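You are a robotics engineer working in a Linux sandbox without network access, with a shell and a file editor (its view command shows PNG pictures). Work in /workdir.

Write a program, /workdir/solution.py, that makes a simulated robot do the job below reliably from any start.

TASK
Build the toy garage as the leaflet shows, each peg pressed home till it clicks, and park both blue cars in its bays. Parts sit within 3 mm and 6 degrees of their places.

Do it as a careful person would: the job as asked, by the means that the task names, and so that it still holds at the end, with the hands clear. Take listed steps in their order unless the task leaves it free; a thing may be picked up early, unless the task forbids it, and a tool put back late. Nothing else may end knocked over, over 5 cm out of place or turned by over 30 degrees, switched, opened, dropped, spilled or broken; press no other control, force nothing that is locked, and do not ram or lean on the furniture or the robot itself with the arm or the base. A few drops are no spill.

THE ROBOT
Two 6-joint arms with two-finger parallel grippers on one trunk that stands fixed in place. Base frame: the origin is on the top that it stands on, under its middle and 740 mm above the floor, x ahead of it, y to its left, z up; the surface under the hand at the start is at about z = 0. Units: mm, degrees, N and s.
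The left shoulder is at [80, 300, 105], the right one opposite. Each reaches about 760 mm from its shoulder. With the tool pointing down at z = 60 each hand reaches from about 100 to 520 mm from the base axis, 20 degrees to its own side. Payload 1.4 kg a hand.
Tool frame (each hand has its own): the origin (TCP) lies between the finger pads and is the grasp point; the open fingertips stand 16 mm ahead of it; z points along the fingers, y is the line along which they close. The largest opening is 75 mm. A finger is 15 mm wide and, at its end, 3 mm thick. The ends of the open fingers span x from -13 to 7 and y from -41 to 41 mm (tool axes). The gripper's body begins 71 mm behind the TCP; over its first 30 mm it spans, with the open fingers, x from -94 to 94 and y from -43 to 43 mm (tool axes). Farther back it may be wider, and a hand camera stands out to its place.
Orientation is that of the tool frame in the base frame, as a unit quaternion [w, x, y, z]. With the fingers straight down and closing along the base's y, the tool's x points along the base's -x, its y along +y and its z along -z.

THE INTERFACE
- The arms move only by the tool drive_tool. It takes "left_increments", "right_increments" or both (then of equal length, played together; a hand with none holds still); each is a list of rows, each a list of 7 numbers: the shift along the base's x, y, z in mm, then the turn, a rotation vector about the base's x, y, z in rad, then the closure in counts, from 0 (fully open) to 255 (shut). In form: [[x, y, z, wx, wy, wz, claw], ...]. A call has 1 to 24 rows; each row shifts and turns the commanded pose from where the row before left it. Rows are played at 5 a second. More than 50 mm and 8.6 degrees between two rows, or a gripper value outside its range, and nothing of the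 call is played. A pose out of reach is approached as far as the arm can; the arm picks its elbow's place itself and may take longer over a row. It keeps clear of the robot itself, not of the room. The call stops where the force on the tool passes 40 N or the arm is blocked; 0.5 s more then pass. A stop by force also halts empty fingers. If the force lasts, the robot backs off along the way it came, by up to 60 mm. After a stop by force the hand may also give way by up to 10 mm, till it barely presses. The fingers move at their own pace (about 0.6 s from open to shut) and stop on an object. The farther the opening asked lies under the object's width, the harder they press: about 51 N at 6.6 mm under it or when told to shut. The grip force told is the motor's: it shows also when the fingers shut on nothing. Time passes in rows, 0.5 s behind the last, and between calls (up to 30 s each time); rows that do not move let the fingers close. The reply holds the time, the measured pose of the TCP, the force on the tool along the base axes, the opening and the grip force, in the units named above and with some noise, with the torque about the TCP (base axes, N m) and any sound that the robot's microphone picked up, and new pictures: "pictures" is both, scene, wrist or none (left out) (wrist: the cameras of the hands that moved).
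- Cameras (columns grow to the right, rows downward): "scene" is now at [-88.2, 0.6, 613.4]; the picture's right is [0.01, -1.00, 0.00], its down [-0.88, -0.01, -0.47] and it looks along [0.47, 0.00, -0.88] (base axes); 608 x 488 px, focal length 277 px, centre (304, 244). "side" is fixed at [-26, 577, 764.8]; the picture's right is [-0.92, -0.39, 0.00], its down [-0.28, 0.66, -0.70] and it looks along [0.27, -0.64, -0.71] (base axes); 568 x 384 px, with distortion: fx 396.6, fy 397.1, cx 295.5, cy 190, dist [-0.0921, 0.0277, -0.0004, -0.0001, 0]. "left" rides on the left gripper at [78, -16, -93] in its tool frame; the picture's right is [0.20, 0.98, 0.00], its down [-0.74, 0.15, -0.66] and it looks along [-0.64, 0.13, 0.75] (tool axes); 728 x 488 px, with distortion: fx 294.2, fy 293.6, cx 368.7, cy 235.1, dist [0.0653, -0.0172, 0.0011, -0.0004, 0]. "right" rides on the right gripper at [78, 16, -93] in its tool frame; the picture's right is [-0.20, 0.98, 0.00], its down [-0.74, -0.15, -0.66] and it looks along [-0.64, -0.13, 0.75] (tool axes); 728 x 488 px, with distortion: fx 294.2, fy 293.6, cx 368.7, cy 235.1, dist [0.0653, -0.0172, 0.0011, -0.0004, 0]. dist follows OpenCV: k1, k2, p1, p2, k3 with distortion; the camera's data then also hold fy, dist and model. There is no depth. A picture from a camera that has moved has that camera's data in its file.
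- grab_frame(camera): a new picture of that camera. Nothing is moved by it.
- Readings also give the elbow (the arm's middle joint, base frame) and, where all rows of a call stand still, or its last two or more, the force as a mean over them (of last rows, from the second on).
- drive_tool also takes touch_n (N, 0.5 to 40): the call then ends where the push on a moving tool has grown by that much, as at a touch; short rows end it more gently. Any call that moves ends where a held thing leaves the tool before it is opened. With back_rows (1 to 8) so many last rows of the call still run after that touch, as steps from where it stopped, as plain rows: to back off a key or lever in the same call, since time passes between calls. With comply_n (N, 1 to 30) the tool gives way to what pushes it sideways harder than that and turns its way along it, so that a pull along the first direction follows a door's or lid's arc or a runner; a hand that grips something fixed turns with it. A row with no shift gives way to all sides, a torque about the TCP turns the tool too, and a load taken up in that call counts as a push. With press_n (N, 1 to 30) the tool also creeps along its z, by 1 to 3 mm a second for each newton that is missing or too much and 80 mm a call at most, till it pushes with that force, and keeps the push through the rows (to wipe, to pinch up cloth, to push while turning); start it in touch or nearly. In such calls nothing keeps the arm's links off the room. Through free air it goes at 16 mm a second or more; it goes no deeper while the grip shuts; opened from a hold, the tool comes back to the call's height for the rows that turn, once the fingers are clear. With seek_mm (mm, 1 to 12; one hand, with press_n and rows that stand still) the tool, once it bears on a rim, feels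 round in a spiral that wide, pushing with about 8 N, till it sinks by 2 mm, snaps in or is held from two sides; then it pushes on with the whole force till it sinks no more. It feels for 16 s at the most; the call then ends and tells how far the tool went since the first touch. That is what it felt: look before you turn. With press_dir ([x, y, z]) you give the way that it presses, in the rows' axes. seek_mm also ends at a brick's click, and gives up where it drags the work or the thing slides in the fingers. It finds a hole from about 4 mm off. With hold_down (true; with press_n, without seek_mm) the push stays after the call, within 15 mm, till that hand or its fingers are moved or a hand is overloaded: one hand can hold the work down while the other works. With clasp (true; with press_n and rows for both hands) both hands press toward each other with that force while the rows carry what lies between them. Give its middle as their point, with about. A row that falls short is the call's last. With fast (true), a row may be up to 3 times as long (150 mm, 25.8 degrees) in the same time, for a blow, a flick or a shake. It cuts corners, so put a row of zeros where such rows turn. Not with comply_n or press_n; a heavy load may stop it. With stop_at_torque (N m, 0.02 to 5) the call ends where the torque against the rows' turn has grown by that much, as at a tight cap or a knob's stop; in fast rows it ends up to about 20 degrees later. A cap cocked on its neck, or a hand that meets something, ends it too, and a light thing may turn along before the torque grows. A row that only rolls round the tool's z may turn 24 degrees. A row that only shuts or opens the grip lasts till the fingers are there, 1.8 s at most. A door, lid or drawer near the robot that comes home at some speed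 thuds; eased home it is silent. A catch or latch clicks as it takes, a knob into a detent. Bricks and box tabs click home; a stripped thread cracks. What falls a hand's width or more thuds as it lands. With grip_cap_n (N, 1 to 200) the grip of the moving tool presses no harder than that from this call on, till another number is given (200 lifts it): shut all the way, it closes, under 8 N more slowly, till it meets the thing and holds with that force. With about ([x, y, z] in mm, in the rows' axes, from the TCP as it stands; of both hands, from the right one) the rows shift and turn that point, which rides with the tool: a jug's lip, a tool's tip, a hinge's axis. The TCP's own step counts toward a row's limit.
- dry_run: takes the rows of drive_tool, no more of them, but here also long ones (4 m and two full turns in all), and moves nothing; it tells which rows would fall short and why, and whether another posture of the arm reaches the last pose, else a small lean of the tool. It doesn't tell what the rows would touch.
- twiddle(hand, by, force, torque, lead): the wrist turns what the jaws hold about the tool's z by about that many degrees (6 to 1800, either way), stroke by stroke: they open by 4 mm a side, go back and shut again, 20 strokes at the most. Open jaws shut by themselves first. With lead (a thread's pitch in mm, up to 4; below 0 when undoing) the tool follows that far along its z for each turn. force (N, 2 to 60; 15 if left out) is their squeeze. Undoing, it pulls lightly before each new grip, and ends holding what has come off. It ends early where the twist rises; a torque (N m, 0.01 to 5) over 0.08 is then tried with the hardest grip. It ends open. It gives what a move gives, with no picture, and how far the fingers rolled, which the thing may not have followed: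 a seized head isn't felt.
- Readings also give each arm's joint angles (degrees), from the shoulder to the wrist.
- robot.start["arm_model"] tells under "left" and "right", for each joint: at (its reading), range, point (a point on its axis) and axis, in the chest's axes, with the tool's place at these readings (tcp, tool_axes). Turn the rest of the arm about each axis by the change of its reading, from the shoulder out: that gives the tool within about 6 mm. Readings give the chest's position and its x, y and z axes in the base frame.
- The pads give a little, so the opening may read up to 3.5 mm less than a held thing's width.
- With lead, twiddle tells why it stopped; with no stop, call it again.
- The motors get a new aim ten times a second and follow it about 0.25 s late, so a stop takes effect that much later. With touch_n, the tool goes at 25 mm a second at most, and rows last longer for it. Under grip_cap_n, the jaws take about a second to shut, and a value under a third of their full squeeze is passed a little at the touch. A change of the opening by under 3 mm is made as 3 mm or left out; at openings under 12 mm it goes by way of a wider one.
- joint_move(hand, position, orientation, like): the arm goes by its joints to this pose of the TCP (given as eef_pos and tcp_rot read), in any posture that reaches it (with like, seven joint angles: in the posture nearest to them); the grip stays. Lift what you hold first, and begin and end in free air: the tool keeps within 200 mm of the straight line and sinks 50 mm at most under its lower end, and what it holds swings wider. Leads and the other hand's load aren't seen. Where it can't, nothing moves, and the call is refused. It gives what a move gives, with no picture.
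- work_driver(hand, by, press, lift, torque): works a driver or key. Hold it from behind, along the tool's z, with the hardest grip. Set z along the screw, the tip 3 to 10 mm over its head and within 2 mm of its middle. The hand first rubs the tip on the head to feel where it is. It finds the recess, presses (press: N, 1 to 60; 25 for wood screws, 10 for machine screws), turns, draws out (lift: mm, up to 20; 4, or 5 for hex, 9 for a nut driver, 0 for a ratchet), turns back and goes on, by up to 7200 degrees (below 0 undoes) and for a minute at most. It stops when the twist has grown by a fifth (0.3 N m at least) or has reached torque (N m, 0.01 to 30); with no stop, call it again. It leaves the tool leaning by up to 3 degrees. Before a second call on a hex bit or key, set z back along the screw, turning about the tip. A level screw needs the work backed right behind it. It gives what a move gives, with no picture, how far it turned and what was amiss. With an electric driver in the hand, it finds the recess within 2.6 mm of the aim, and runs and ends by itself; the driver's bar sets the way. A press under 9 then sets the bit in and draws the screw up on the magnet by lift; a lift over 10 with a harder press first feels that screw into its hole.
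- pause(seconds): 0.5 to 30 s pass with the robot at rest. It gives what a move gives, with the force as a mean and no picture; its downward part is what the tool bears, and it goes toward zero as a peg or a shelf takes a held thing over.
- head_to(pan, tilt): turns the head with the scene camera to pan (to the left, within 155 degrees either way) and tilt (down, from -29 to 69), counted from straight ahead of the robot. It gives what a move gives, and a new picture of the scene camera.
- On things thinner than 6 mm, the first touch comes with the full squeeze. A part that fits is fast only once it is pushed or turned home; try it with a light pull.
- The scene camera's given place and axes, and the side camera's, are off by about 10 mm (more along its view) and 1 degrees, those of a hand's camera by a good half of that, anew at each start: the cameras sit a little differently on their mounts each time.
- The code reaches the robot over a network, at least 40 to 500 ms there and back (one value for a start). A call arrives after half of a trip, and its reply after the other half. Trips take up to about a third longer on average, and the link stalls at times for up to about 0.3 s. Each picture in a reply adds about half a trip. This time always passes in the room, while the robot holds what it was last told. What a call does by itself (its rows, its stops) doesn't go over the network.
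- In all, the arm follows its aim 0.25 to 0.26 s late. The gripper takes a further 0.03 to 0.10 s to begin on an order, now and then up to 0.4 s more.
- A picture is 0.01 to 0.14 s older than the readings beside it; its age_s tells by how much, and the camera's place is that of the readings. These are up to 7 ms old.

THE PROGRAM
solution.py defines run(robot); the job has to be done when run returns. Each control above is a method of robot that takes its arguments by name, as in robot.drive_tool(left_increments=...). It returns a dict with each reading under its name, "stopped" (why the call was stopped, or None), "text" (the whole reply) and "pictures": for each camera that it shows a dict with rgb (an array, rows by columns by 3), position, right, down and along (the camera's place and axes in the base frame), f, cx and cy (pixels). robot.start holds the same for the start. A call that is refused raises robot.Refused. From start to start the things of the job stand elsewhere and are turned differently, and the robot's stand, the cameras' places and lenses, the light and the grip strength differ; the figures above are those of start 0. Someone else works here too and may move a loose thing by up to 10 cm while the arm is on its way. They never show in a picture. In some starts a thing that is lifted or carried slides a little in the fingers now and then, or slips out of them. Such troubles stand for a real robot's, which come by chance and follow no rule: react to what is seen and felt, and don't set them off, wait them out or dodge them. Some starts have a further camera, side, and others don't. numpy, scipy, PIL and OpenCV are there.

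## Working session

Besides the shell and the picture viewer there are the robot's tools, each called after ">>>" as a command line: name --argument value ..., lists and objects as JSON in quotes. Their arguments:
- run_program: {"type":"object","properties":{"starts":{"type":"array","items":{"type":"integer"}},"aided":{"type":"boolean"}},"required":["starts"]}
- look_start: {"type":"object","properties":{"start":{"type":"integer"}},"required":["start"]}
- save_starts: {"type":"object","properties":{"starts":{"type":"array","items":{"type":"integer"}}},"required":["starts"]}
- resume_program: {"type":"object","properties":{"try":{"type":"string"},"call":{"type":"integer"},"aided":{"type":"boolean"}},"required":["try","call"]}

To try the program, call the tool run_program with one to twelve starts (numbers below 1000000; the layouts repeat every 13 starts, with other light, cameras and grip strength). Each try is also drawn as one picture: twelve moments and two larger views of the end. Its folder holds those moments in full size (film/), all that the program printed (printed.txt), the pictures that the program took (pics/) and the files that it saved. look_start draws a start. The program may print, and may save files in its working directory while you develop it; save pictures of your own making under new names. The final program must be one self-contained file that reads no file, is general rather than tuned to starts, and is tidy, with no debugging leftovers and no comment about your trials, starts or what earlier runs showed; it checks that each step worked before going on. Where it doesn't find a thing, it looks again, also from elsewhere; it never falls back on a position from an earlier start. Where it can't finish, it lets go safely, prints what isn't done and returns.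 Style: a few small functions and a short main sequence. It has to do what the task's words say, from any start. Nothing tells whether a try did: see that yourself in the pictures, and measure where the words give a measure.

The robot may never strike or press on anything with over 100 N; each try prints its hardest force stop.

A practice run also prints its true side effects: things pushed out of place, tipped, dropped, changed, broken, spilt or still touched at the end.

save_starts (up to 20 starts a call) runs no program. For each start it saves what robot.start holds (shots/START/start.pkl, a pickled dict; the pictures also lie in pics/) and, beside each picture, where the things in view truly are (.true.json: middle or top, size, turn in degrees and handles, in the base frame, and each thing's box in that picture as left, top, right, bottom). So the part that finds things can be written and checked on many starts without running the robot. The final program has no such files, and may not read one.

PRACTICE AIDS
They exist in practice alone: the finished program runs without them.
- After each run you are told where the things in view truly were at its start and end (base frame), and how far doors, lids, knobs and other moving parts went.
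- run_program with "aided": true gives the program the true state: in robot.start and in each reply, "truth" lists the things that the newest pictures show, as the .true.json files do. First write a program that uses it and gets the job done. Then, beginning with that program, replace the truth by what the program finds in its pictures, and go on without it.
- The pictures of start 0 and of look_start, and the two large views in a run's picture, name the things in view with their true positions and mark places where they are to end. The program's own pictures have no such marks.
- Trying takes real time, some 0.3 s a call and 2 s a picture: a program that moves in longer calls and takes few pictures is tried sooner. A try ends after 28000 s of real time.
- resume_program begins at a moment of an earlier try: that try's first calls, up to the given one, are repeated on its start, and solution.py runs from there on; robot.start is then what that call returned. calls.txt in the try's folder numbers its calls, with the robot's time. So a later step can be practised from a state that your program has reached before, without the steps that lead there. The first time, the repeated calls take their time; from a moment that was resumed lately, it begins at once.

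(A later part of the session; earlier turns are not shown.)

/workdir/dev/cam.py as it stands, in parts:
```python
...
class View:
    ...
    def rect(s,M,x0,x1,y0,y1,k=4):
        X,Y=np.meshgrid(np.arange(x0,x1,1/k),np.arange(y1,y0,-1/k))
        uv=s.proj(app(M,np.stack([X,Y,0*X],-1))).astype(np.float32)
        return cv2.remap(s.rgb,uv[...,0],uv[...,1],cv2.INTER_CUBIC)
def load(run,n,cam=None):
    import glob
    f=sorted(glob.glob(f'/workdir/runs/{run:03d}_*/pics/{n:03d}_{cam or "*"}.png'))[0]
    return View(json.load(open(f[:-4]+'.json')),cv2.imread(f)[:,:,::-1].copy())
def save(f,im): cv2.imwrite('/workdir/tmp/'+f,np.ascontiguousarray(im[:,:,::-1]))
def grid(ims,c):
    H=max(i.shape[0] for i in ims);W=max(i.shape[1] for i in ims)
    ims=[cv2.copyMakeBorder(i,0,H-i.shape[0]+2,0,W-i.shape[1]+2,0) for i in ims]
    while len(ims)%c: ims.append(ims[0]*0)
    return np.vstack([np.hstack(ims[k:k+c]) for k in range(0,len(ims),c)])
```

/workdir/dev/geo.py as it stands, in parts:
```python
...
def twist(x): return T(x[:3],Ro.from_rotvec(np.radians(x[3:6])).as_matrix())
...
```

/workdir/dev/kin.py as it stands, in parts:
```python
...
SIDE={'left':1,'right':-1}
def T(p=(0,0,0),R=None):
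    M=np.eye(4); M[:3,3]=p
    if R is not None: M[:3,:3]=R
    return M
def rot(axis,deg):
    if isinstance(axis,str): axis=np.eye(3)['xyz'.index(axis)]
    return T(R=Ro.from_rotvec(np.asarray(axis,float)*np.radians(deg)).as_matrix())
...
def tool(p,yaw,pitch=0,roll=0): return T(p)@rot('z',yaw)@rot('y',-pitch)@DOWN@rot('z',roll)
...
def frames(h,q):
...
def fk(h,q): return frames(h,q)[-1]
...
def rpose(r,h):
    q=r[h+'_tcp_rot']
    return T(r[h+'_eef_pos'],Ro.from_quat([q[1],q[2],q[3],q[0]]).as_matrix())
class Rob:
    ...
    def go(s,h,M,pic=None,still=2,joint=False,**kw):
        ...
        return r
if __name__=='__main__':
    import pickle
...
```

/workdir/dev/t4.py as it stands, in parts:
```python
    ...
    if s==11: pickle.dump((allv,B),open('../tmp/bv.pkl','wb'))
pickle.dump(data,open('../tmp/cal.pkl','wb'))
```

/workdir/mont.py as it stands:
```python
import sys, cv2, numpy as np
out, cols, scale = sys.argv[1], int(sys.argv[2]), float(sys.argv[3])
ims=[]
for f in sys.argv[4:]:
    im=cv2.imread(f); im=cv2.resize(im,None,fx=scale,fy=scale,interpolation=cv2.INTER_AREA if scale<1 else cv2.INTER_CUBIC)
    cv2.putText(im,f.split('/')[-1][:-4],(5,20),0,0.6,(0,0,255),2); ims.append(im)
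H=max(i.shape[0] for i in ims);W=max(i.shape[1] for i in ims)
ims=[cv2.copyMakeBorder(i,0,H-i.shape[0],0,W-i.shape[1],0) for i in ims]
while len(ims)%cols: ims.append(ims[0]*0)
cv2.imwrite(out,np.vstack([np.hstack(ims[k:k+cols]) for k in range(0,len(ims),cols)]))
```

```bash
cd /workdir/dev; cat > t5.py <<'E'
from geo import *
import pickle
data=pickle.load(open('../tmp/cal.pkl','rb'))
MASS=[(1,[0,0,132],1.2),(2,[130,0,50],1.0),(3,[60,0,10],.45),(4,[30,0,0],.4),(5,[90,0,0],.6)]
AX=[2,1,1,1,2,0]
def grav(h,q):
    F=frames(h,q); t=np.zeros(6)
    for k,c,mm in MASS:
        p=app(F[k],c)
        for j in range(k+1): t[j]+=F[j][:3,AX[j]]@np.cross(p-F[j][:3,3],[0,0,-9.81*mm])/1000
    return t
def fit(D,use,show=True):
    h=D[0]['h']; C0=inv(D[0]['tcp'])@D[0]['read']; G=[grav(h,d['q']) for d in D]
    sig=np.r_[[3]*6,[5,5,5,.6,.6,.6],[.3,.3,.3,1,1,1],[.7]*6,[.3,.3,.1,.05,.05,.3],[.5]*6]*np.repeat(use,6)+1e-9
    def err(x):
        x=x*sig; E=[]
        for d,g in zip(D,G):
            q=d['q']; dirn=np.clip((ik(h,d['cmd'])-q)/.3,-1,1)
            M=fk(h,q+x[:6]+x[12:18]*g+x[18:24]*dirn+x[30:36]*np.tanh(g/.2))@inv(fk(h,q))@d['tcp']@C0@twist(x[6:12])
            t=d['B']@twist(x[24:30])@inv(d['B'])@d['true']
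            E.append(np.r_[M[:3,3]-t[:3,3],np.degrees(rv(M@inv(t)))])
        return np.array(E)
    r=least_squares(lambda x:np.r_[(err(x)/[.6,.6,.6,.15,.15,.15]).ravel(),x],np.zeros(36),loss='soft_l1'); E=err(r.x); x=r.x*sig
    print('  use',use,'rms',np.sqrt((E**2).mean(0)),'med',np.median(abs(E),0))
    if show: print('     off',x[:6],'cam',x[6:12],'\n     flex',x[12:18],'lash',x[18:24],'glash',x[30:])
    return E
if __name__=='__main__':
  for s,L in data.items():
    for h in SIDE:
        D=[d for d in L if d['h']==h]
        if len(D)<8: continue
        print(s,h,len(D))
        fit(D,[1,1,0,0,1,0],False); fit(D,[1,1,1,0,1,0],False); fit(D,[1,1,1,1,1,1])
E
time python3 t5.py
```

```text
0 left 16
  use [1, 1, 0, 0, 1, 0] rms [6.71 5.03 3.51 0.38 0.48 0.17] med [0.69 0.31 1.11 0.22 0.12 0.12]
  use [1, 1, 1, 0, 1, 0] rms [6.78 4.79 3.65 0.33 0.41 0.17] med [0.63 0.35 1.14 0.21 0.11 0.12]
  use [1, 1, 1, 1, 1, 1] rms [6.7  5.1  3.68 0.21 0.33 0.09] med [0.51 0.46 0.89 0.15 0.1  0.08]
     off [-1.88 -2.94  4.06 -6.21  0.25 -5.63] cam [ 3.02  4.11 -3.77 -0.21 -0.26 -0.86] 
     flex [ 0.    0.2   0.04 -0.72 -0.04 -0.  ] lash [-0.12 -0.08 -0.15 -0.09 -0.03 -0.14] glash [-0.   -0.06  0.07  0.79  0.06  0.  ]
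0 right 16
  use [1, 1, 0, 0, 1, 0] rms [1.39 2.31 1.14 0.18 0.15 0.23] med [0.57 0.52 0.67 0.09 0.09 0.18]
  use [1, 1, 1, 0, 1, 0] rms [1.37 2.14 1.18 0.15 0.14 0.23] med [0.51 0.63 0.66 0.1  0.07 0.19]
  use [1, 1, 1, 1, 1, 1] rms [1.38 1.96 1.22 0.16 0.15 0.17] med [0.35 0.29 0.58 0.1  0.06 0.07]
     off [-0.45 -0.25 -1.32  0.56  0.03 -0.26] cam [-1.29 -7.3  -2.91 -0.14 -0.17 -0.14] 
     flex [-0.    0.11  0.32  0.08 -0.09  0.  ] lash [-0.21 -0.07  0.04  0.   -0.08 -0.08] glash [-0.   -0.01 -0.03 -0.15  0.13  0.  ]
2 left 16
  use [1, 1, 0, 0, 1, 0] rms [1.4  7.26 1.02 0.17 0.18 0.19] med [0.52 0.54 0.72 0.14 0.1  0.13]
  use [1, 1, 1, 0, 1, 0] rms [1.49 7.33 0.96 0.13 0.16 0.2 ] med [0.46 0.57 0.58 0.09 0.1  0.14]
  use [1, 1, 1, 1, 1, 1] rms [1.47 7.26 1.05 0.12 0.18 0.13] med [0.29 0.32 0.43 0.07 0.13 0.09]
     off [ 0.14  1.25 -0.76  1.76  0.59 -0.7 ] cam [-1.17 -0.3  -7.78 -0.53 -0.41 -0.27] 
     flex [-0.   -0.11  0.1   0.06 -0.42 -0.  ] lash [-0.18  0.11  0.16  0.12 -0.06 -0.11] glash [-0.    0.03 -0.02 -0.13 -0.18  0.  ]
11 right 16
  use [1, 1, 0, 0, 1, 0] rms [ 2.32 12.53  1.15  0.15  0.23  0.26] med [1.23 1.25 0.48 0.12 0.16 0.18]
  use [1, 1, 1, 0, 1, 0] rms [ 2.04 11.6   0.63  0.15  0.27  0.26] med [1.29 1.21 0.37 0.11 0.21 0.18]
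  use [1, 1, 1, 1, 1, 1] rms [ 2.24 10.26  0.68  0.12  0.25  0.17] med [1.1  0.64 0.64 0.06 0.19 0.17]
     off [-1.89 -2.41  1.12 -1.62  1.36  3.52] cam [-1.1   3.89  8.07 -0.36  0.11  0.27] 
     flex [0.   0.3  0.27 0.13 0.26 0.  ] lash [-0.23 -0.08 -0.09 -0.1  -0.05 -0.21] glash [ 0.   -0.05  0.03  0.76  0.24  0.  ]
6 left 16
  use [1, 1, 0, 0, 1, 0] rms [1.04 7.05 1.15 0.12 0.15 0.21] med [0.5  0.68 0.72 0.06 0.07 0.19]
  use [1, 1, 1, 0, 1, 0] rms [0.96 6.99 1.04 0.1  0.18 0.2 ] med [0.41 0.67 0.88 0.07 0.09 0.19]
  use [1, 1, 1, 1, 1, 1] rms [0.82 7.11 1.44 0.09 0.18 0.11] med [0.35 0.4  0.67 0.06 0.07 0.08]
     off [ 0.26  2.22 -4.54  4.1   0.79 -0.06] cam [  1.42 -10.     7.98  -0.42   0.04  -0.02] 
     flex [-0.   -0.07  0.22  0.54  0.   -0.  ] lash [-0.19  0.07  0.19  0.14 -0.04 -0.18] glash [-0.    0.05 -0.07  0.1  -0.11  0.  ]
real	0m37.678s
user	0m37.834s
sys	0m0.028s
```

```bash
cd /workdir
cd dev; cat > t6.py <<'E'
from geo import *
import pickle
log=pickle.load(open(f'../runs/005_start11/log.pkl','rb'))
ims=[(r['pictures']['right']['rgb'],r['right_gripper_width']) for r in log if 'right' in r['pictures']][-4:]
print([w for i,w in ims])
save('m.png',grid([((i[150:,80:660]/255.)**.5*255).astype(np.uint8) for i,w in ims],2))
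ims=[]
for s in (2,11,6):
    log=pickle.load(open(f'../runs/005_start{s}/log.pkl','rb'))
    ims+=[r['pictures']['left']['rgb'][:300,150:550] for r in log if 'what' in r and r['hand']=='left'][-4:]
save('m2.png',grid(ims,4))
E
python3 t6.py
```

```text
[74.9, 46.1, 19.0, 0.0]
```

View /workdir/tmp/m.png

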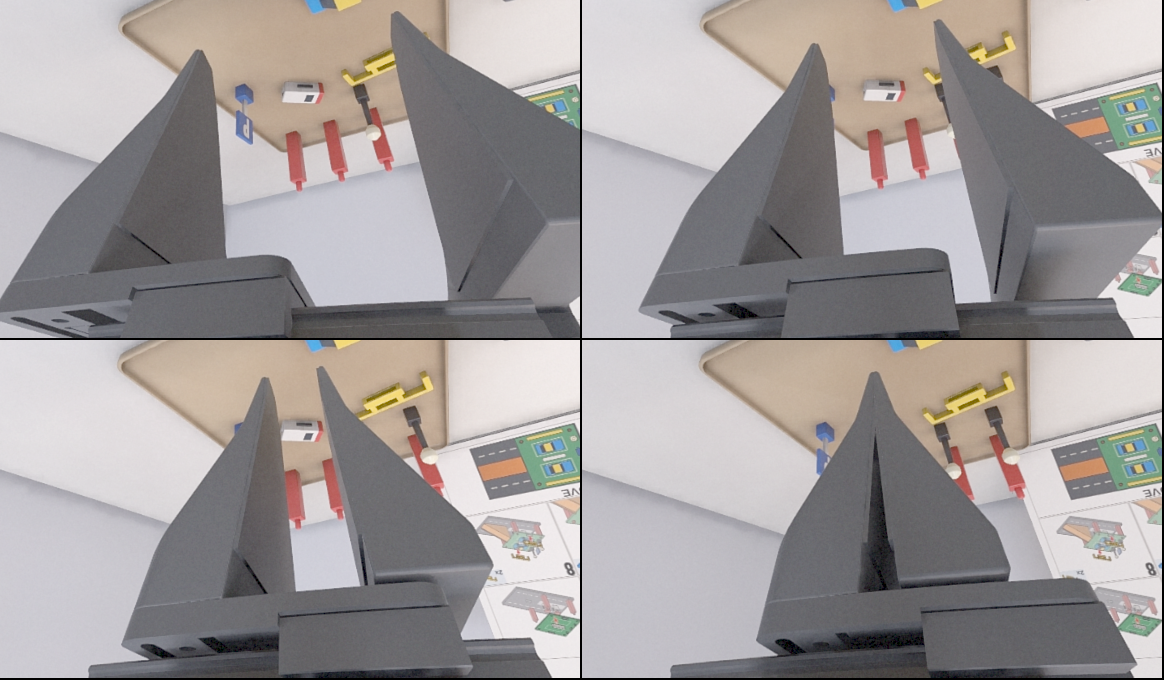

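View /workdir/tmp/m2.png

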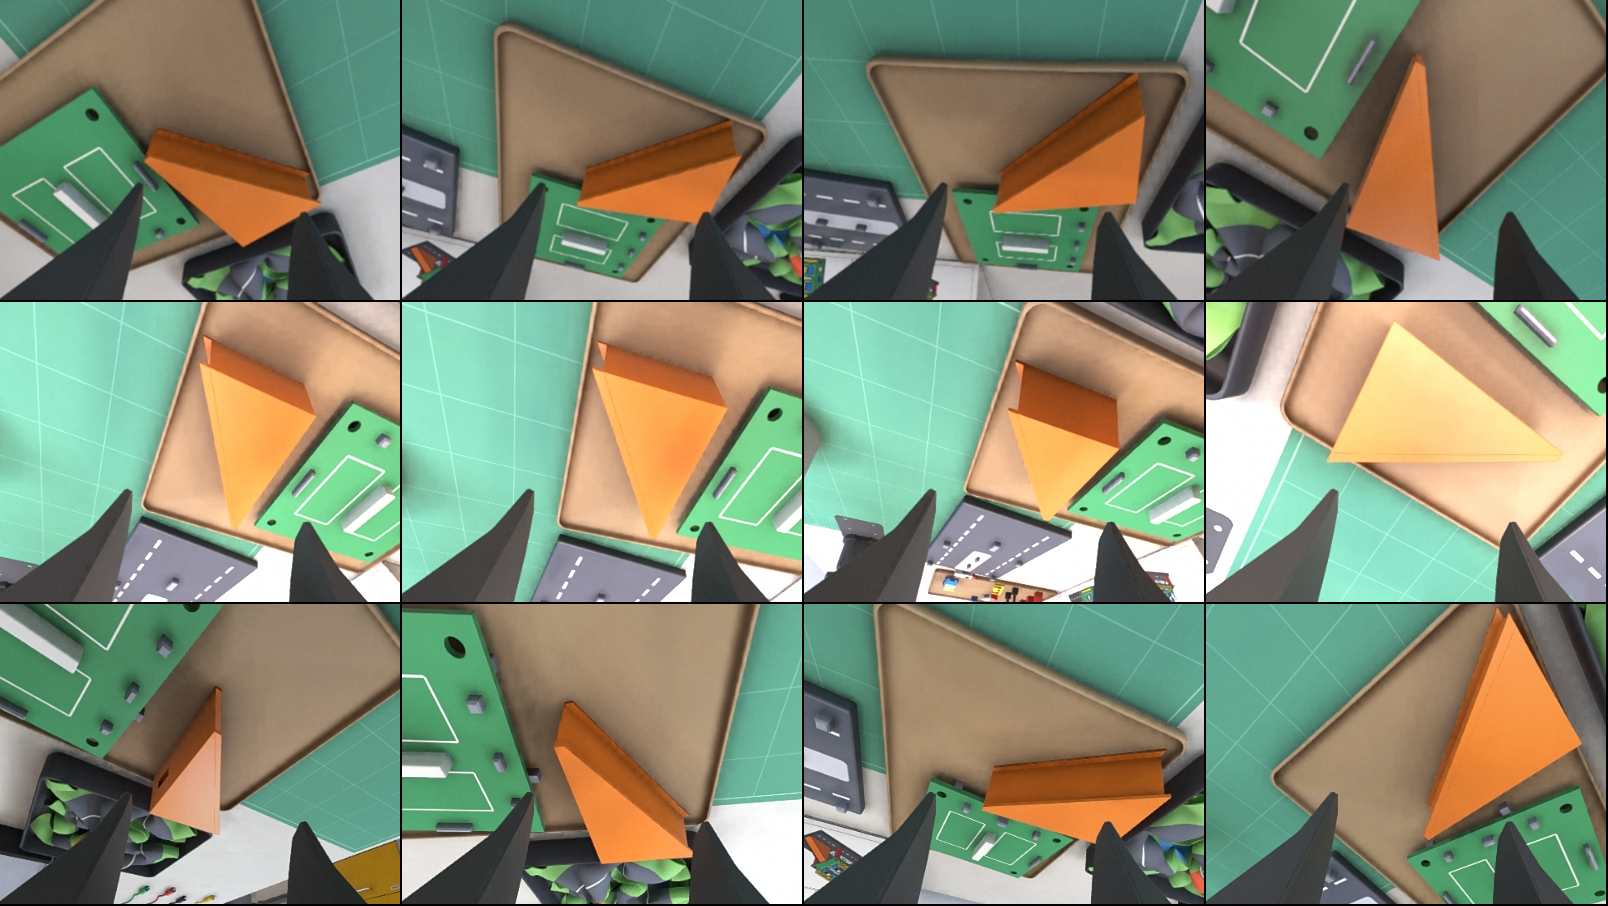

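```bash
cd /workdir; cat > solution.py <<'E'
import sys, pickle
sys.path.insert(0, '/workdir/dev')
from kin import *
def run(robot):
    sys.stdout = open('out.txt', 'w', buffering=1)
    R = Rob(robot)
    for h in SIDE:
        R.go(h, T([0, 0, 50]) @ R.cmd[h] @ rot('y', -12), still=0)
    R.go('right', tool([290, -90, 190], 80, 35), joint=True)
    for claw in (0, 200):
        R.claw['left'] = claw
        for yaw in ((0, -45, -90, -135) if claw else (-150, -90, -45, 0, 45)):
            R.go('left', tool([290, 60, 110], yaw, 0), joint=True)
            R.log.append(robot.grab_frame(camera='right'))
    R.go('left', tool([290, 150, 150], -90, 20), joint=True)
    R.claw['left'] = 150; R.claw['right'] = 150
    A = tool([280, -10, 200], 90, 45)
    R.go('right', A, joint=True)
    for roll in (90, -90):
        for d in (100, 60, 40, 25, 15, 5):
            B = tool([280, 5, 215], -90, 45, roll) @ T([0, 0, -d])
            R.go('left', B, 'both' if d in (25, 5) else None, joint=d == 100)
        R.log.append(robot.grab_frame(camera='side'))
        R.go('left', B @ T([0, 0, -100]))
    pickle.dump(R.log, open('log.pkl', 'wb'))
E
```

```text
(no output)
```

>>> run_program --starts '[0]'

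```text
start 0: the program ran to its end; ended at 35 s after 32 calls; force stops 0; side effects: none; picture: runs/006_start0/film.png
truly, at the start (base frame, mm): garage base middle [253.0, -2.0, 12.0], turned 46.0 degrees; parking deck middle [399.0, 291.0, 25.0], turned -90.0 degrees; mini coupe middle [240.0, -250.0, 17.0], turned -90.0 degrees; mini coupe middle [242.0, -386.0, 17.0], turned -132.0 degrees; fuel pump middle [361.0, -336.0, 12.0], turned -78.0 degrees; fuel pump middle [400.0, -392.0, 27.0], turned -90.0 degrees; pillar middle [465.0, -218.0, 45.0], turned -90.0 degrees; pillar middle [465.0, -276.0, 45.0], turned -90.0 degrees; pillar middle [465.0, -334.0, 45.0], turned -90.0 degrees; pillar middle [465.0, -392.0, 45.0], turned -90.0 degrees; garage ramp middle [254.0, 289.0, 45.0], turned -90.0 degrees; lamp post middle [400.0, -218.0, 38.0], turned -90.0 degrees; lamp post middle [400.0, -276.0, 38.0], turned -90.0 degrees; parking sign middle [330.0, -392.0, 36.0], turned -90.0 degrees; railing middle [328.0, -234.0, 9.0], turned 103.0 degrees; railing middle [294.0, -270.0, 16.0], turned -90.0 degrees
truly, at the end (base frame, mm): garage base middle [253.0, -2.0, 12.0], turned 46.0 degrees; parking deck middle [399.0, 291.0, 25.0], turned -90.0 degrees; mini coupe middle [240.0, -250.0, 17.0], turned -90.0 degrees; mini coupe middle [242.0, -386.0, 17.0], turned -132.0 degrees; fuel pump middle [361.0, -336.0, 12.0], turned -78.0 degrees; fuel pump middle [400.0, -392.0, 27.0], turned -90.0 degrees; pillar middle [465.0, -218.0, 45.0], turned -90.0 degrees; pillar middle [465.0, -276.0, 45.0], turned -90.0 degrees; pillar middle [465.0, -334.0, 45.0], turned -90.0 degrees; pillar middle [465.0, -392.0, 45.0], turned -90.0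 degrees; garage ramp middle [254.0, 289.0, 45.0], turned -90.0 degrees; lamp post middle [400.0, -218.0, 38.0], turned -90.0 degrees; lamp post middle [400.0, -276.0, 38.0], turned -90.0 degrees; parking sign middle [330.0, -392.0, 36.0], turned -90.0 degrees; railing middle [328.0, -234.0, 9.0], turned 103.0 degrees; railing middle [294.0, -270.0, 16.0], turned -90.0 degrees
```

```bash
cd /workdir/runs/006*; tail -16 out.txt | cut -c1-250; ls pics/*.png | tr '\n' ' '; python3 ../../mont.py ../../tmp/m.png 3 0.75 $(ls pics/*right.png | tail -n +2 | head -9); python3 ../../mont.py ../../tmp/m2.png 3 0.75 $(ls pics/*.png | tail -n 11)
```

```text
left cmd [290. 150. 150.] err [5.3 7.  3.7] [  0.93 -12.08 -32.97] [1.0, -1.0, 0.6] [-30.3  -9.  106.   72.8 -16.3  93.2] 16.3 None 21.9
right cmd [280. -10. 200.] err [-2.1 -7.3 -3.2] [-1.23 -0.16 -0.24] [-0.2, -0.5, -0.1] [ 42.6  -3.2  97.7  52.3  30.4 -38. ] 30.5 None 23.5
UNREACHABLE [280.    75.71 285.71] [-31.23 -16.47  94.16  74.9  -37.21 139.39]
UNREACHABLE [280.    47.43 257.43] [-37.49 -16.68 101.87  63.49 -34.13 132.68]
UNREACHABLE [280.    33.28 243.28] [-40.27 -16.14 105.1   58.16 -32.65 129.85]
UNREACHABLE [280.    22.68 232.68] [-42.23 -15.46 107.27  54.29 -31.58 127.92]
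UNREACHABLE [280.    15.61 225.61] [-43.46 -14.89 108.59  51.77 -30.88 126.73]
UNREACHABLE [280.     8.54 218.54] [-44.65 -14.22 109.83  49.29 -30.2  125.59]
UNREACHABLE [280.    79.25 289.25] [-30.38 -16.31  93.08  76.41 -37.59 140.34]
left cmd [280.    75.71 285.71] err [ 3.2   9.09 -1.31] [  1.05 -25.37 -25.04] [-2.2, 0.1, -1.4] [-24.6   2.9  72.1  82.4 -38.9   2.8] 31.3 None 27.0
left cmd [280.    47.43 257.43] err [2.9  8.27 4.57] [ -0.33 -24.15 -24.87] [0.5, -0.1, 1.1] [-29.    2.7  78.9  73.  -38.7  -3.1] 31.3 None 28.4
left cmd [280.    33.28 243.28] err [2.8  8.02 5.62] [ -0.22 -24.16 -24.88] [2.0, -0.6, 0.9] [-31.4   2.6  82.5  67.8 -37.6  -5.8] 31.3 None 29.6
left cmd [280.    22.68 232.68] err [2.3  8.62 5.72] [ -0.22 -24.38 -24.79] [1.3, 0.5, 1.3] [-33.    2.6  85.2  63.9 -36.8  -7.7] 31.3 None 30.7
left cmd [280.    15.61 225.61] err [ 1.   10.89  8.49] [ -0.44 -24.07 -24.66] [0.5, 2.5, 2.9] [-33.8   2.5  86.4  62.2 -36.5  -8.8] 31.3 None 32.0
left cmd [280.     8.54 218.54] err [ 0.9  13.76 10.86] [ -0.39 -23.99 -24.18] [-0.3, 4.2, 3.5] [-34.4   2.5  87.6  60.4 -36.1 -10. ] 31.2 None 33.1
left cmd [280.    79.25 289.25] err [ 2.4   7.75 -0.65] [  1.07 -24.72 -24.13] [-3.0, 0.5, -2.3] [-24.1   3.   70.9  83.7 -39.1   2.1] 31.3 None 35.1
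pics/000_left.png pics/000_right.png pics/000_scene.png pics/000_side.png pics/006_right.png pics/009_right.png pics/011_right.png pics/013_right.png pics/015_right.png pics/017_right.png pics/019_right.png pics/022_right.png pics/024_right.png pics/028_side.png pics/033_left.png pics/033_scene.png pics/035_left.png pics/035_scene.png pics/036_side.png 
```

View /workdir/tmp/m.png

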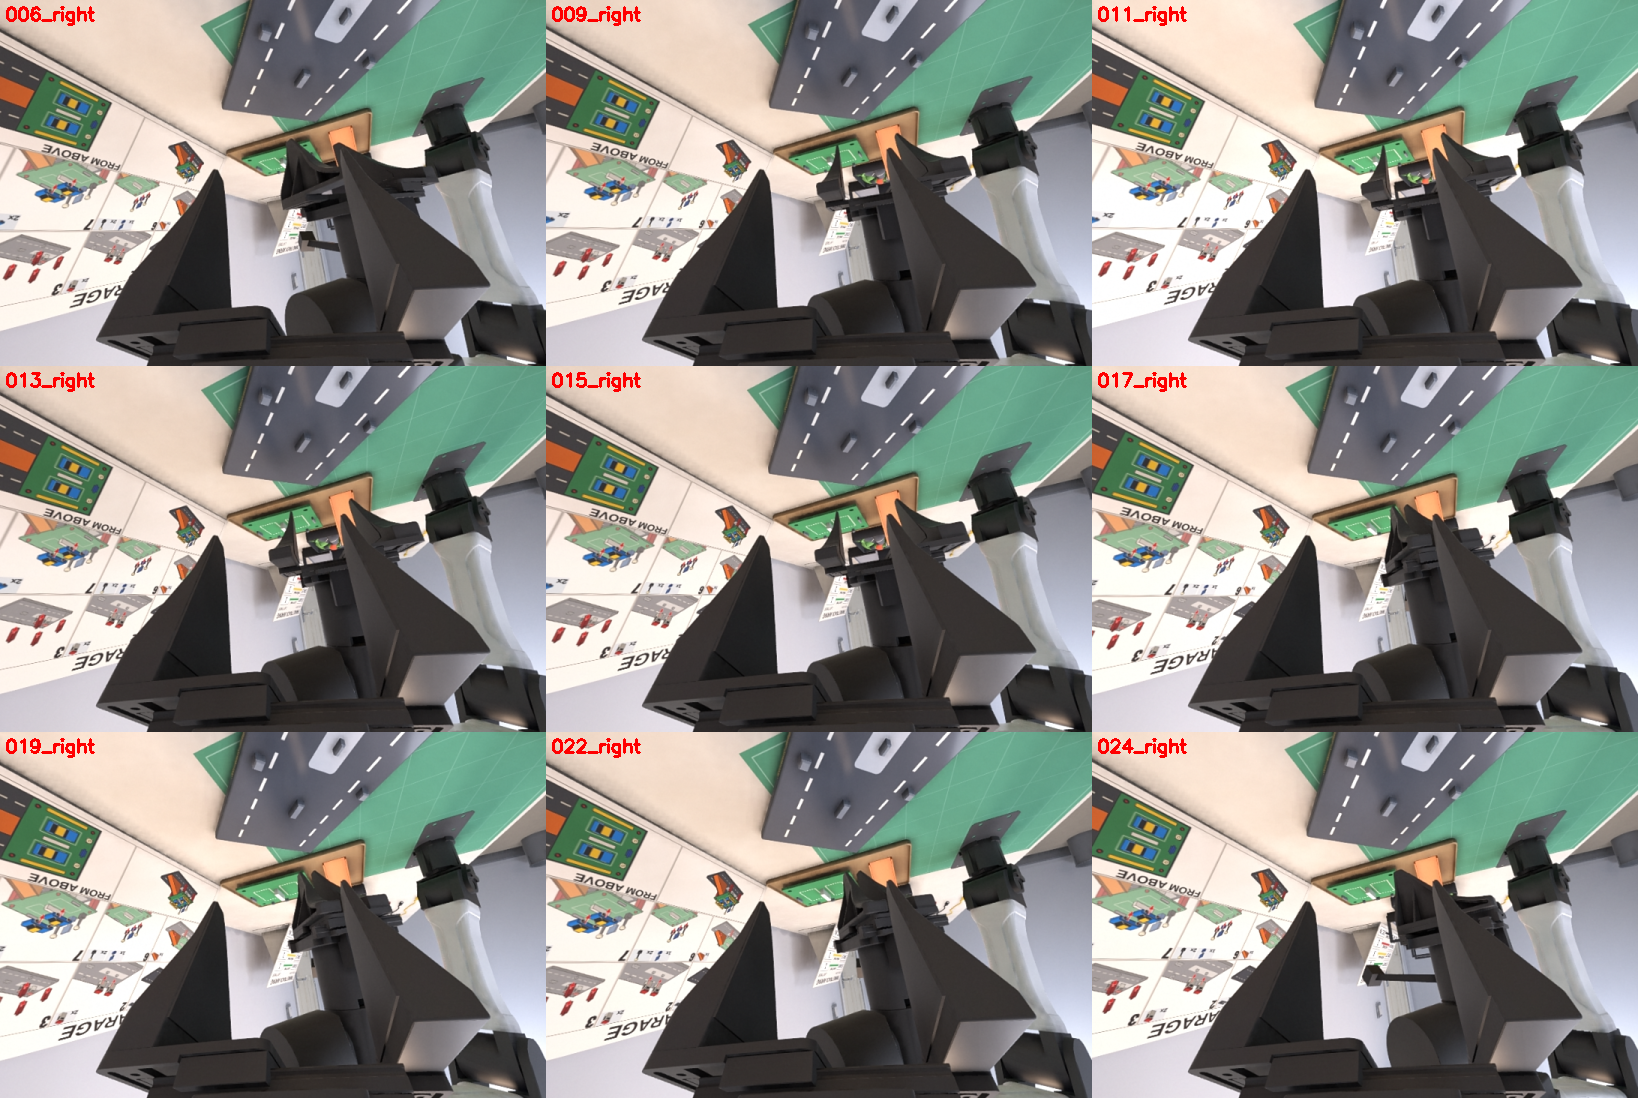

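```bash
cd /workdir/runs/006*; head -14 out.txt | cut -c1-250; python3 - <<'E'
import pickle
for r in pickle.load(open('log.pkl','rb'))[:9]:
    print({k:v for k,v in r.items() if not any(k.endswith(s) for s in ('pos','rot','force','torque','width','elbow','axes','position','tilt','text','pictures','cmd','clock','hand'))})
E
python3 ../../mont.py ../../tmp/m2.png 2 1 pics/028_side.png pics/035_scene.png pics/035_left.png film/0[4]*
```

```text
left cmd [396.9 294.3 167.4] err [-0.2 -0.5  1.9] [-0.11  0.18 -0.31] [1.5, 0.2, 1.2] [-0.7 14.3 77.3 76.9 -0.6 -0.7] 75.0 None 1.1
right cmd [ 398.5 -293.9  175.1] err [-2.6  0.9  0.3] [0.13 1.1  0.32] [1.6, 0.4, 1.2] [ 0.7 15.6 74.4 79.6  0.7  0.9] 75.0 None 2.0
right cmd [290. -90. 190.] err [ 2.6 -3.4 -2.9] [-1.37  0.99 -1.39] [1.6, 0.5, 0.9] [ 34.2  -6.   98.4  62.8  23.2 -39.1] 75.0 None 5.2
left cmd [290.  60. 110.] err [ 6.   7.  -0.3] [-0.02  0.95  5.28] [1.4, -1.7, -0.2] [-51.9  12.5  94.   74.   -0.8  92.9] 75.0 None 9.6
left cmd [290.  60. 110.] err [ 1.7 13.5  1.2] [  0.24   1.06 -18.55] [-1.4, 1.8, 0.1] [-50.7  17.   88.1  75.8  -0.4  57.8] 75.0 None 11.5
left cmd [290.  60. 110.] err [ 0.9 13.4  1.2] [ -0.12   0.96 -62.24] [-0.8, 1.2, -1.0] [-50.7  17.   88.1  75.7  -0.5  56.5] 75.0 None 12.4
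left cmd [290.  60. 110.] err [ 1.  13.4  1.3] [  -0.53    0.93 -107.24] [-0.5, 1.3, -0.5] [-50.7  17.   88.1  75.7  -0.5  56.5] 75.0 None 13.3
left cmd [290.  60. 110.] err [ 1.  13.3  1.3] [  -1.      0.77 -152.24] [-0.5, 1.1, -0.5] [-50.7  17.   88.1  75.7  -0.5  56.5] 75.0 None 14.1
left cmd [290.  60. 110.] err [ 8.3  9.8 -0.7] [  -0.56    0.   -123.18] [2.2, -1.2, 1.4] [-51.1  15.5  90.4  74.2  -0.4  72.2] 16.3 None 15.4
left cmd [290.  60. 110.] err [ 8.8  9.1 -0.8] [ -0.46   0.19 -79.46] [2.0, -0.7, 0.1] [-51.1  15.5  90.4  74.2  -0.4  73.4] 16.3 None 16.3
left cmd [290.  60. 110.] err [ 9.2  8.8 -0.8] [ -0.33   0.33 -35.23] [2.3, 0.2, 0.7] [-51.1  15.5  90.4  74.2  -0.4  74.1] 16.3 None 17.2
left cmd [290.  60. 110.] err [ 3.3  7.3 -0.1] [  0.16   0.82 -33.29] [0.7, -0.7, 0.1] [-51.6   8.4  98.8  73.5  -0.3 116.7] 16.3 None 19.5
left cmd [290. 150. 150.] err [5.3 7.  3.7] [  0.93 -12.08 -32.97] [1.0, -1.0, 0.6] [-30.3  -9.  106.   72.8 -16.3  93.2] 16.3 None 21.9
right cmd [280. -10. 200.] err [-2.1 -7.3 -3.2] [-1.23 -0.16 -0.24] [-0.2, -0.5, -0.1] [ 42.6  -3.2  97.7  52.3  30.4 -38. ] 30.5 None 23.5
{'stopped': None, 'left_joint angles': [0.7, 14.3, 0.0, 77.3, 76.9, 89.4, 0.7], 'right_joint angles': [0.6, 25.2, 0.0, 73.7, 81.4, 89.3, 0.9], "left joints allow a turn about the tool's z of": [120.0, -120.0]}
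{'stopped': None, 'left_joint angles': [0.7, 14.3, 0.0, 77.4, 76.8, 89.4, 0.7], 'right_joint angles': [0.7, 15.6, 0.0, 74.4, 79.6, 89.3, 0.9], "right joints allow a turn about the tool's z of": [120.0, -120.0]}
{'stopped': None, 'left_joint angles': [0.7, 14.3, 0.0, 77.5, 76.7, 89.4, 0.8], 'right_joint angles': [34.2, -6.0, 0.0, 98.4, 62.8, 66.8, -39.1], "right joints allow a turn about the tool's z of": [170.0, -80.0]}
{'stopped': None, 'left_joint angles': [51.9, 12.5, 0.0, 94.0, 74.0, 89.2, -92.9], 'left hand out of reach, approached as far as the arm can': 'row 19 (row 19: the arm would meet the other arm; short by 6.0 mm and 3.0 degrees)', 'right_joint angles': [34.2, -6.1, 0.0, 98.6, 62.8, 66.7, -39.3], "left joints allow a turn about the tool's z of": [20.0, 0.0]}
{'stopped': None, 'taken': ''}
{'stopped': None, 'left_joint angles': [50.7, 17.0, 0.0, 88.1, 75.8, 89.6, -57.8], 'left hand out of reach, approached as far as the arm can': 'row 6 (row 6: the arm would meet the other arm; short by 1.0 mm and 5.0 degrees)', 'right_joint angles': [34.1, -6.4, 0.0, 98.6, 62.8, 66.9, -39.2], "left joints allow a turn about the tool's z of": [60.0, 0.0], 'the left forearm leant on something, up to 8 N': ''}
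{'stopped': None, 'taken': ''}
{'stopped': None, 'left_joint angles': [50.7, 17.0, 0.0, 88.1, 75.7, 89.5, -56.5], 'left hand out of reach, approached as far as the arm can': 'row 1 (row 1: the arm would meet the other arm; short by 1.0 mm and 7.0 degrees)', 'right_joint angles': [34.2, -6.4, 0.0, 98.6, 62.7, 66.7, -39.2], "left joints allow a turn about the tool's z of": [60.0, 0.0]}
{'stopped': None, 'taken': ''}
```

View /workdir/tmp/m2.png

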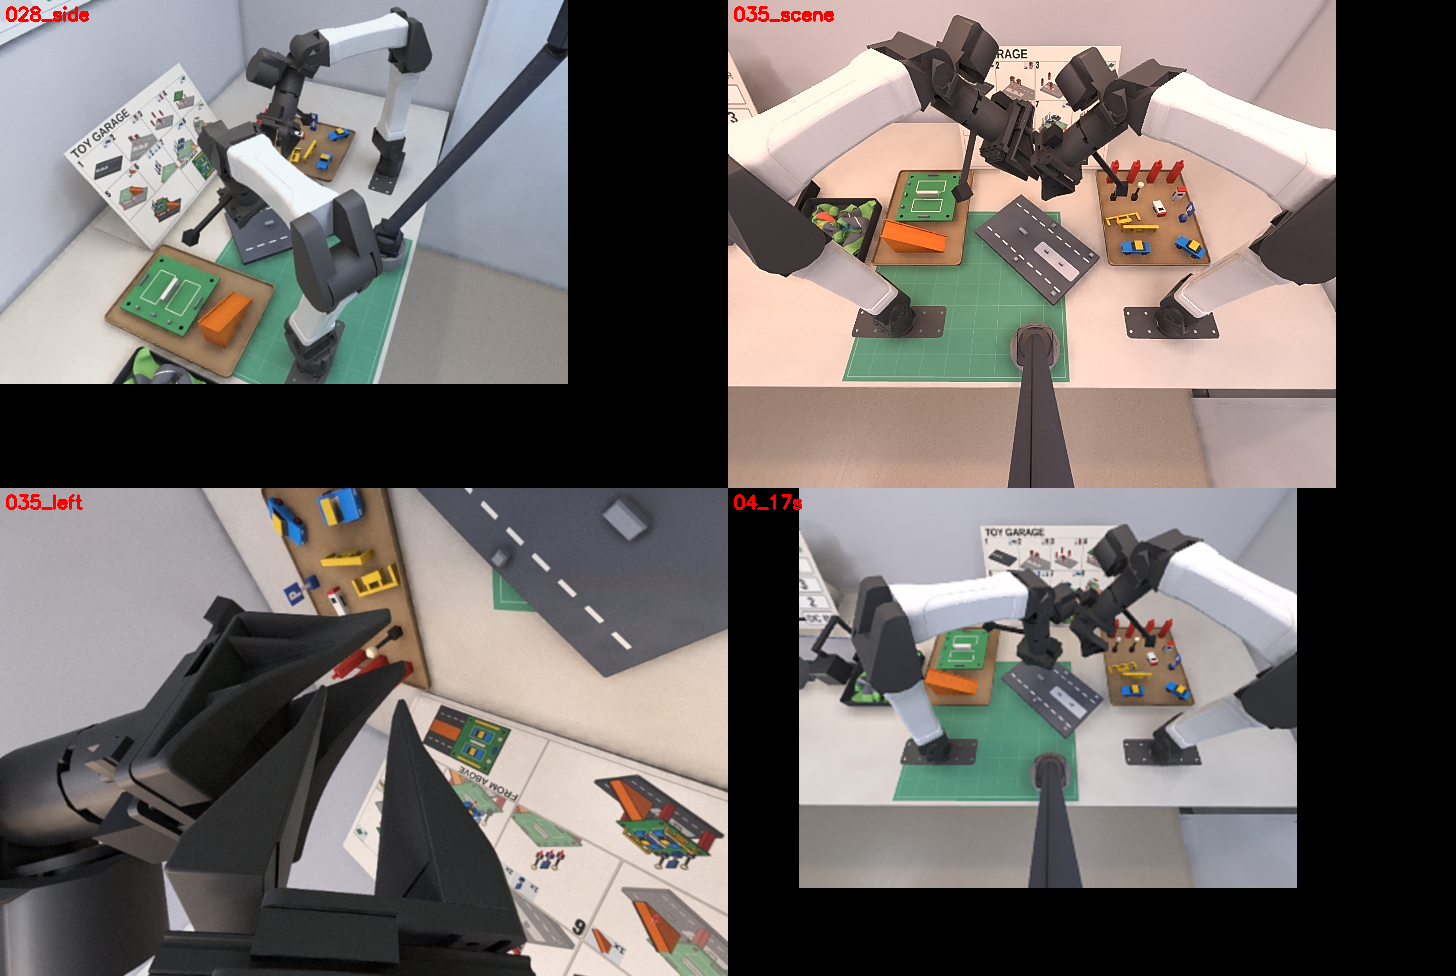

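```bash
cd /workdir
cat > solution.py <<'E'
import sys, pickle
sys.path.insert(0, '/workdir/dev')
from kin import *
def run(robot):
    sys.stdout = open('out.txt', 'w', buffering=1)
    R = Rob(robot)
    for h in SIDE:
        R.go(h, T([0, 0, 50]) @ R.cmd[h] @ rot('y', -12), still=0)
    robot.head_to(pan=10, tilt=42)
    for claw, roll in ((0, 45), (0, -45), (255, -45), (255, 45), (255, 0), (0, 90)):
        R.claw['left'] = claw
        R.go('left', tool([170, -90, 390], -80, 90, roll), 'scene', joint=True, still=4)
    R.go('left', fk('left', [-45, -10, 70, 40, 0, 0]), 'scene', joint=True)
    R.go('left', fk('left', [-20, -10, 70, 70, 0, 0]), 'scene', joint=True)
    pickle.dump(R.log, open('log.pkl', 'wb'))
E
```

```text
(no output)
```

>>> run_program --starts '[0]'

```text
start 0: the program ran to its end; ended at 31 s after 11 calls; force stops 0; side effects: none; picture: runs/007_start0/film.png
truly, at the start (base frame, mm): garage base middle [253.0, -2.0, 12.0], turned 46.0 degrees; parking deck middle [399.0, 291.0, 25.0], turned -90.0 degrees; mini coupe middle [240.0, -250.0, 17.0], turned -90.0 degrees; mini coupe middle [242.0, -386.0, 17.0], turned -132.0 degrees; fuel pump middle [361.0, -336.0, 12.0], turned -78.0 degrees; fuel pump middle [400.0, -392.0, 27.0], turned -90.0 degrees; pillar middle [465.0, -218.0, 45.0], turned -90.0 degrees; pillar middle [465.0, -276.0, 45.0], turned -90.0 degrees; pillar middle [465.0, -334.0, 45.0], turned -90.0 degrees; pillar middle [465.0, -392.0, 45.0], turned -90.0 degrees; garage ramp middle [254.0, 289.0, 45.0], turned -90.0 degrees; lamp post middle [400.0, -218.0, 38.0], turned -90.0 degrees; lamp post middle [400.0, -276.0, 38.0], turned -90.0 degrees; parking sign middle [330.0, -392.0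, 36.0], turned -90.0 degrees; railing middle [328.0, -234.0, 9.0], turned 103.0 degrees; railing middle [294.0, -270.0, 16.0], turned -90.0 degrees
truly, at the end (base frame, mm): garage base middle [253.0, -2.0, 12.0], turned 46.0 degrees; parking deck middle [399.0, 291.0, 25.0], turned -90.0 degrees; mini coupe middle [240.0, -250.0, 17.0], turned -90.0 degrees; mini coupe middle [242.0, -386.0, 17.0], turned -132.0 degrees; fuel pump middle [361.0, -336.0, 12.0], turned -78.0 degrees; fuel pump middle [400.0, -392.0, 27.0], turned -90.0 degrees; pillar middle [465.0, -218.0, 45.0], turned -90.0 degrees; pillar middle [465.0, -276.0, 45.0], turned -90.0 degrees; pillar middle [465.0, -334.0, 45.0], turned -90.0 degrees; pillar middle [465.0, -392.0, 45.0], turned -90.0 degrees; garage ramp middle [254.0, 289.0, 45.0], turned -90.0 degrees; lamp post middle [400.0, -218.0, 38.0], turned -90.0 degrees; lamp post middle [400.0, -276.0, 38.0], turned -90.0 degrees; parking sign middle [330.0, -392.0, 36.0], turned -90.0 degrees; railing middle [328.0, -234.0, 9.0], turned 103.0 degrees; railing middle [294.0, -270.0, 16.0], turned -90.0 degrees
```

```bash
cd /workdir/dev; cut -c1-200 ../runs/007*/out.txt; cat > t7.py <<'E'
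from geo import *
import pickle
log=[r for r in pickle.load(open('../runs/007_start0/log.pkl','rb')) if r['pictures']]
ims=[]
for r in log[:4]:
    v=View(r['pictures']['scene']); M=rpose(r,'left'); c=app(inv(M),v.pose[:3,3]); print(c)
    # plane through the tool axis facing the camera; horizontal = tool z
    if abs(c[1])>abs(c[0]+44): F=M@T(R=np.array([[0,1,0],[0,0,1],[1,0,0]])); lab='x'
    else: F=M@T([-20,0,0],np.array([[0,0,-1],[0,1,0],[1,0,0]])); lab='y'
    im=v.rect(F,-280,40,-130,110,2.4); im=((im/255.)**.6*255).astype(np.uint8)
    for a in range(-280,41,20): cv2.line(im,(int((a+280)*2.4),0),(int((a+280)*2.4),600),(0,255,255) if a%100==0 else (0,140,140),1)
    for a in range(-120,111,20): cv2.line(im,(0,int((110-a)*2.4)),(800,int((110-a)*2.4)),(0,255,255) if a%100==0 else (0,140,140),1)
    cv2.putText(im,lab,(5,25),0,1,(255,0,0),2); ims.append(im)
save('m.png',grid(ims,2))
E
python3 t7.py
```

```text
left cmd [396.9 294.3 167.4] err [-1.2 -0.5  0.1] [-0.11  0.75 -0.32] [0.4, 0.2, 1.4] [-0.7 14.6 77.4 77.1 -0.6 -0.7] 75.0 None 1.0
right cmd [ 398.5 -293.9  175.1] err [-1.1  0.7  1.4] [0.24 0.98 0.33] [1.7, 1.1, 3.3] [ 0.7 15.8 73.8 79.8  0.7  0.9] 75.0 None 1.9
left cmd [170. -90. 390.] err [-0.5 -1.4 -1.1] [ 0.9   0.6  -0.29] [-0.1, -1.0, 1.0] [-77.6 -21.4 108.2   4.1  -2.6  44.5] 75.0 None 8.5
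left cmd [170. -90. 390.] err [-1.3  1.9 -1.5] [ 0.66 -0.46  0.18] [-0.5, 1.2, -0.7] [-63.4 -20.2 108.    2.8 -16.5 -44.3] 75.0 None 12.4
left cmd [170. -90. 390.] err [-1.3  1.7 -1.6] [ 0.62 -0.1   0.18] [0.5, 0.7, -0.6] [-63.4 -20.2 108.    2.8 -16.5 -44.6] 0.0 None 14.4
left cmd [170. -90. 390.] err [ 0.5 -2.4 -0.8] [ 0.43  0.48 -0.18] [0.3, -0.1, 1.8] [-77.5 -21.3 108.6   3.2  -2.7  44.6] 0.0 None 18.2
left cmd [170. -90. 390.] err [ 0.5 -0.4 -4.4] [ 0.04 -0.46  0.33] [-0.1, 0.5, -1.6] [-70.4 -20.8 106.7   4.   -9.3   0.5] 0.0 None 20.8
left cmd [170. -90. 390.] err [ 0.5 -3.  -2.6] [ 0.61  0.46 -0.35] [0.4, -0.2, 0.7] [-80.6 -22.9 117.   -3.4   0.3  89.7] 75.0 None 24.7
left cmd [332.48  27.52 454.39] err [-1.18 -0.32  0.01] [-0.1  -1.09  0.14] [-1.7, 0.0, -2.0] [-45.6 -10.9  71.7  38.4   0.8   0.6] 75.0 None 28.3
left cmd [353.31 193.24 351.28] err [ 3.69 -1.84 -1.28] [ 0.66 -0.75 -0.22] [0.2, 0.1, -1.4] [-20.6 -10.   71.   68.6   0.8   0.4] 75.0 None 30.5
[-329.27   23.15 -150.4 ]
[ -31.03 -328.86 -146.94]
[ -28.99 -329.04 -147.26]
[-330.3    23.65 -149.86]
```

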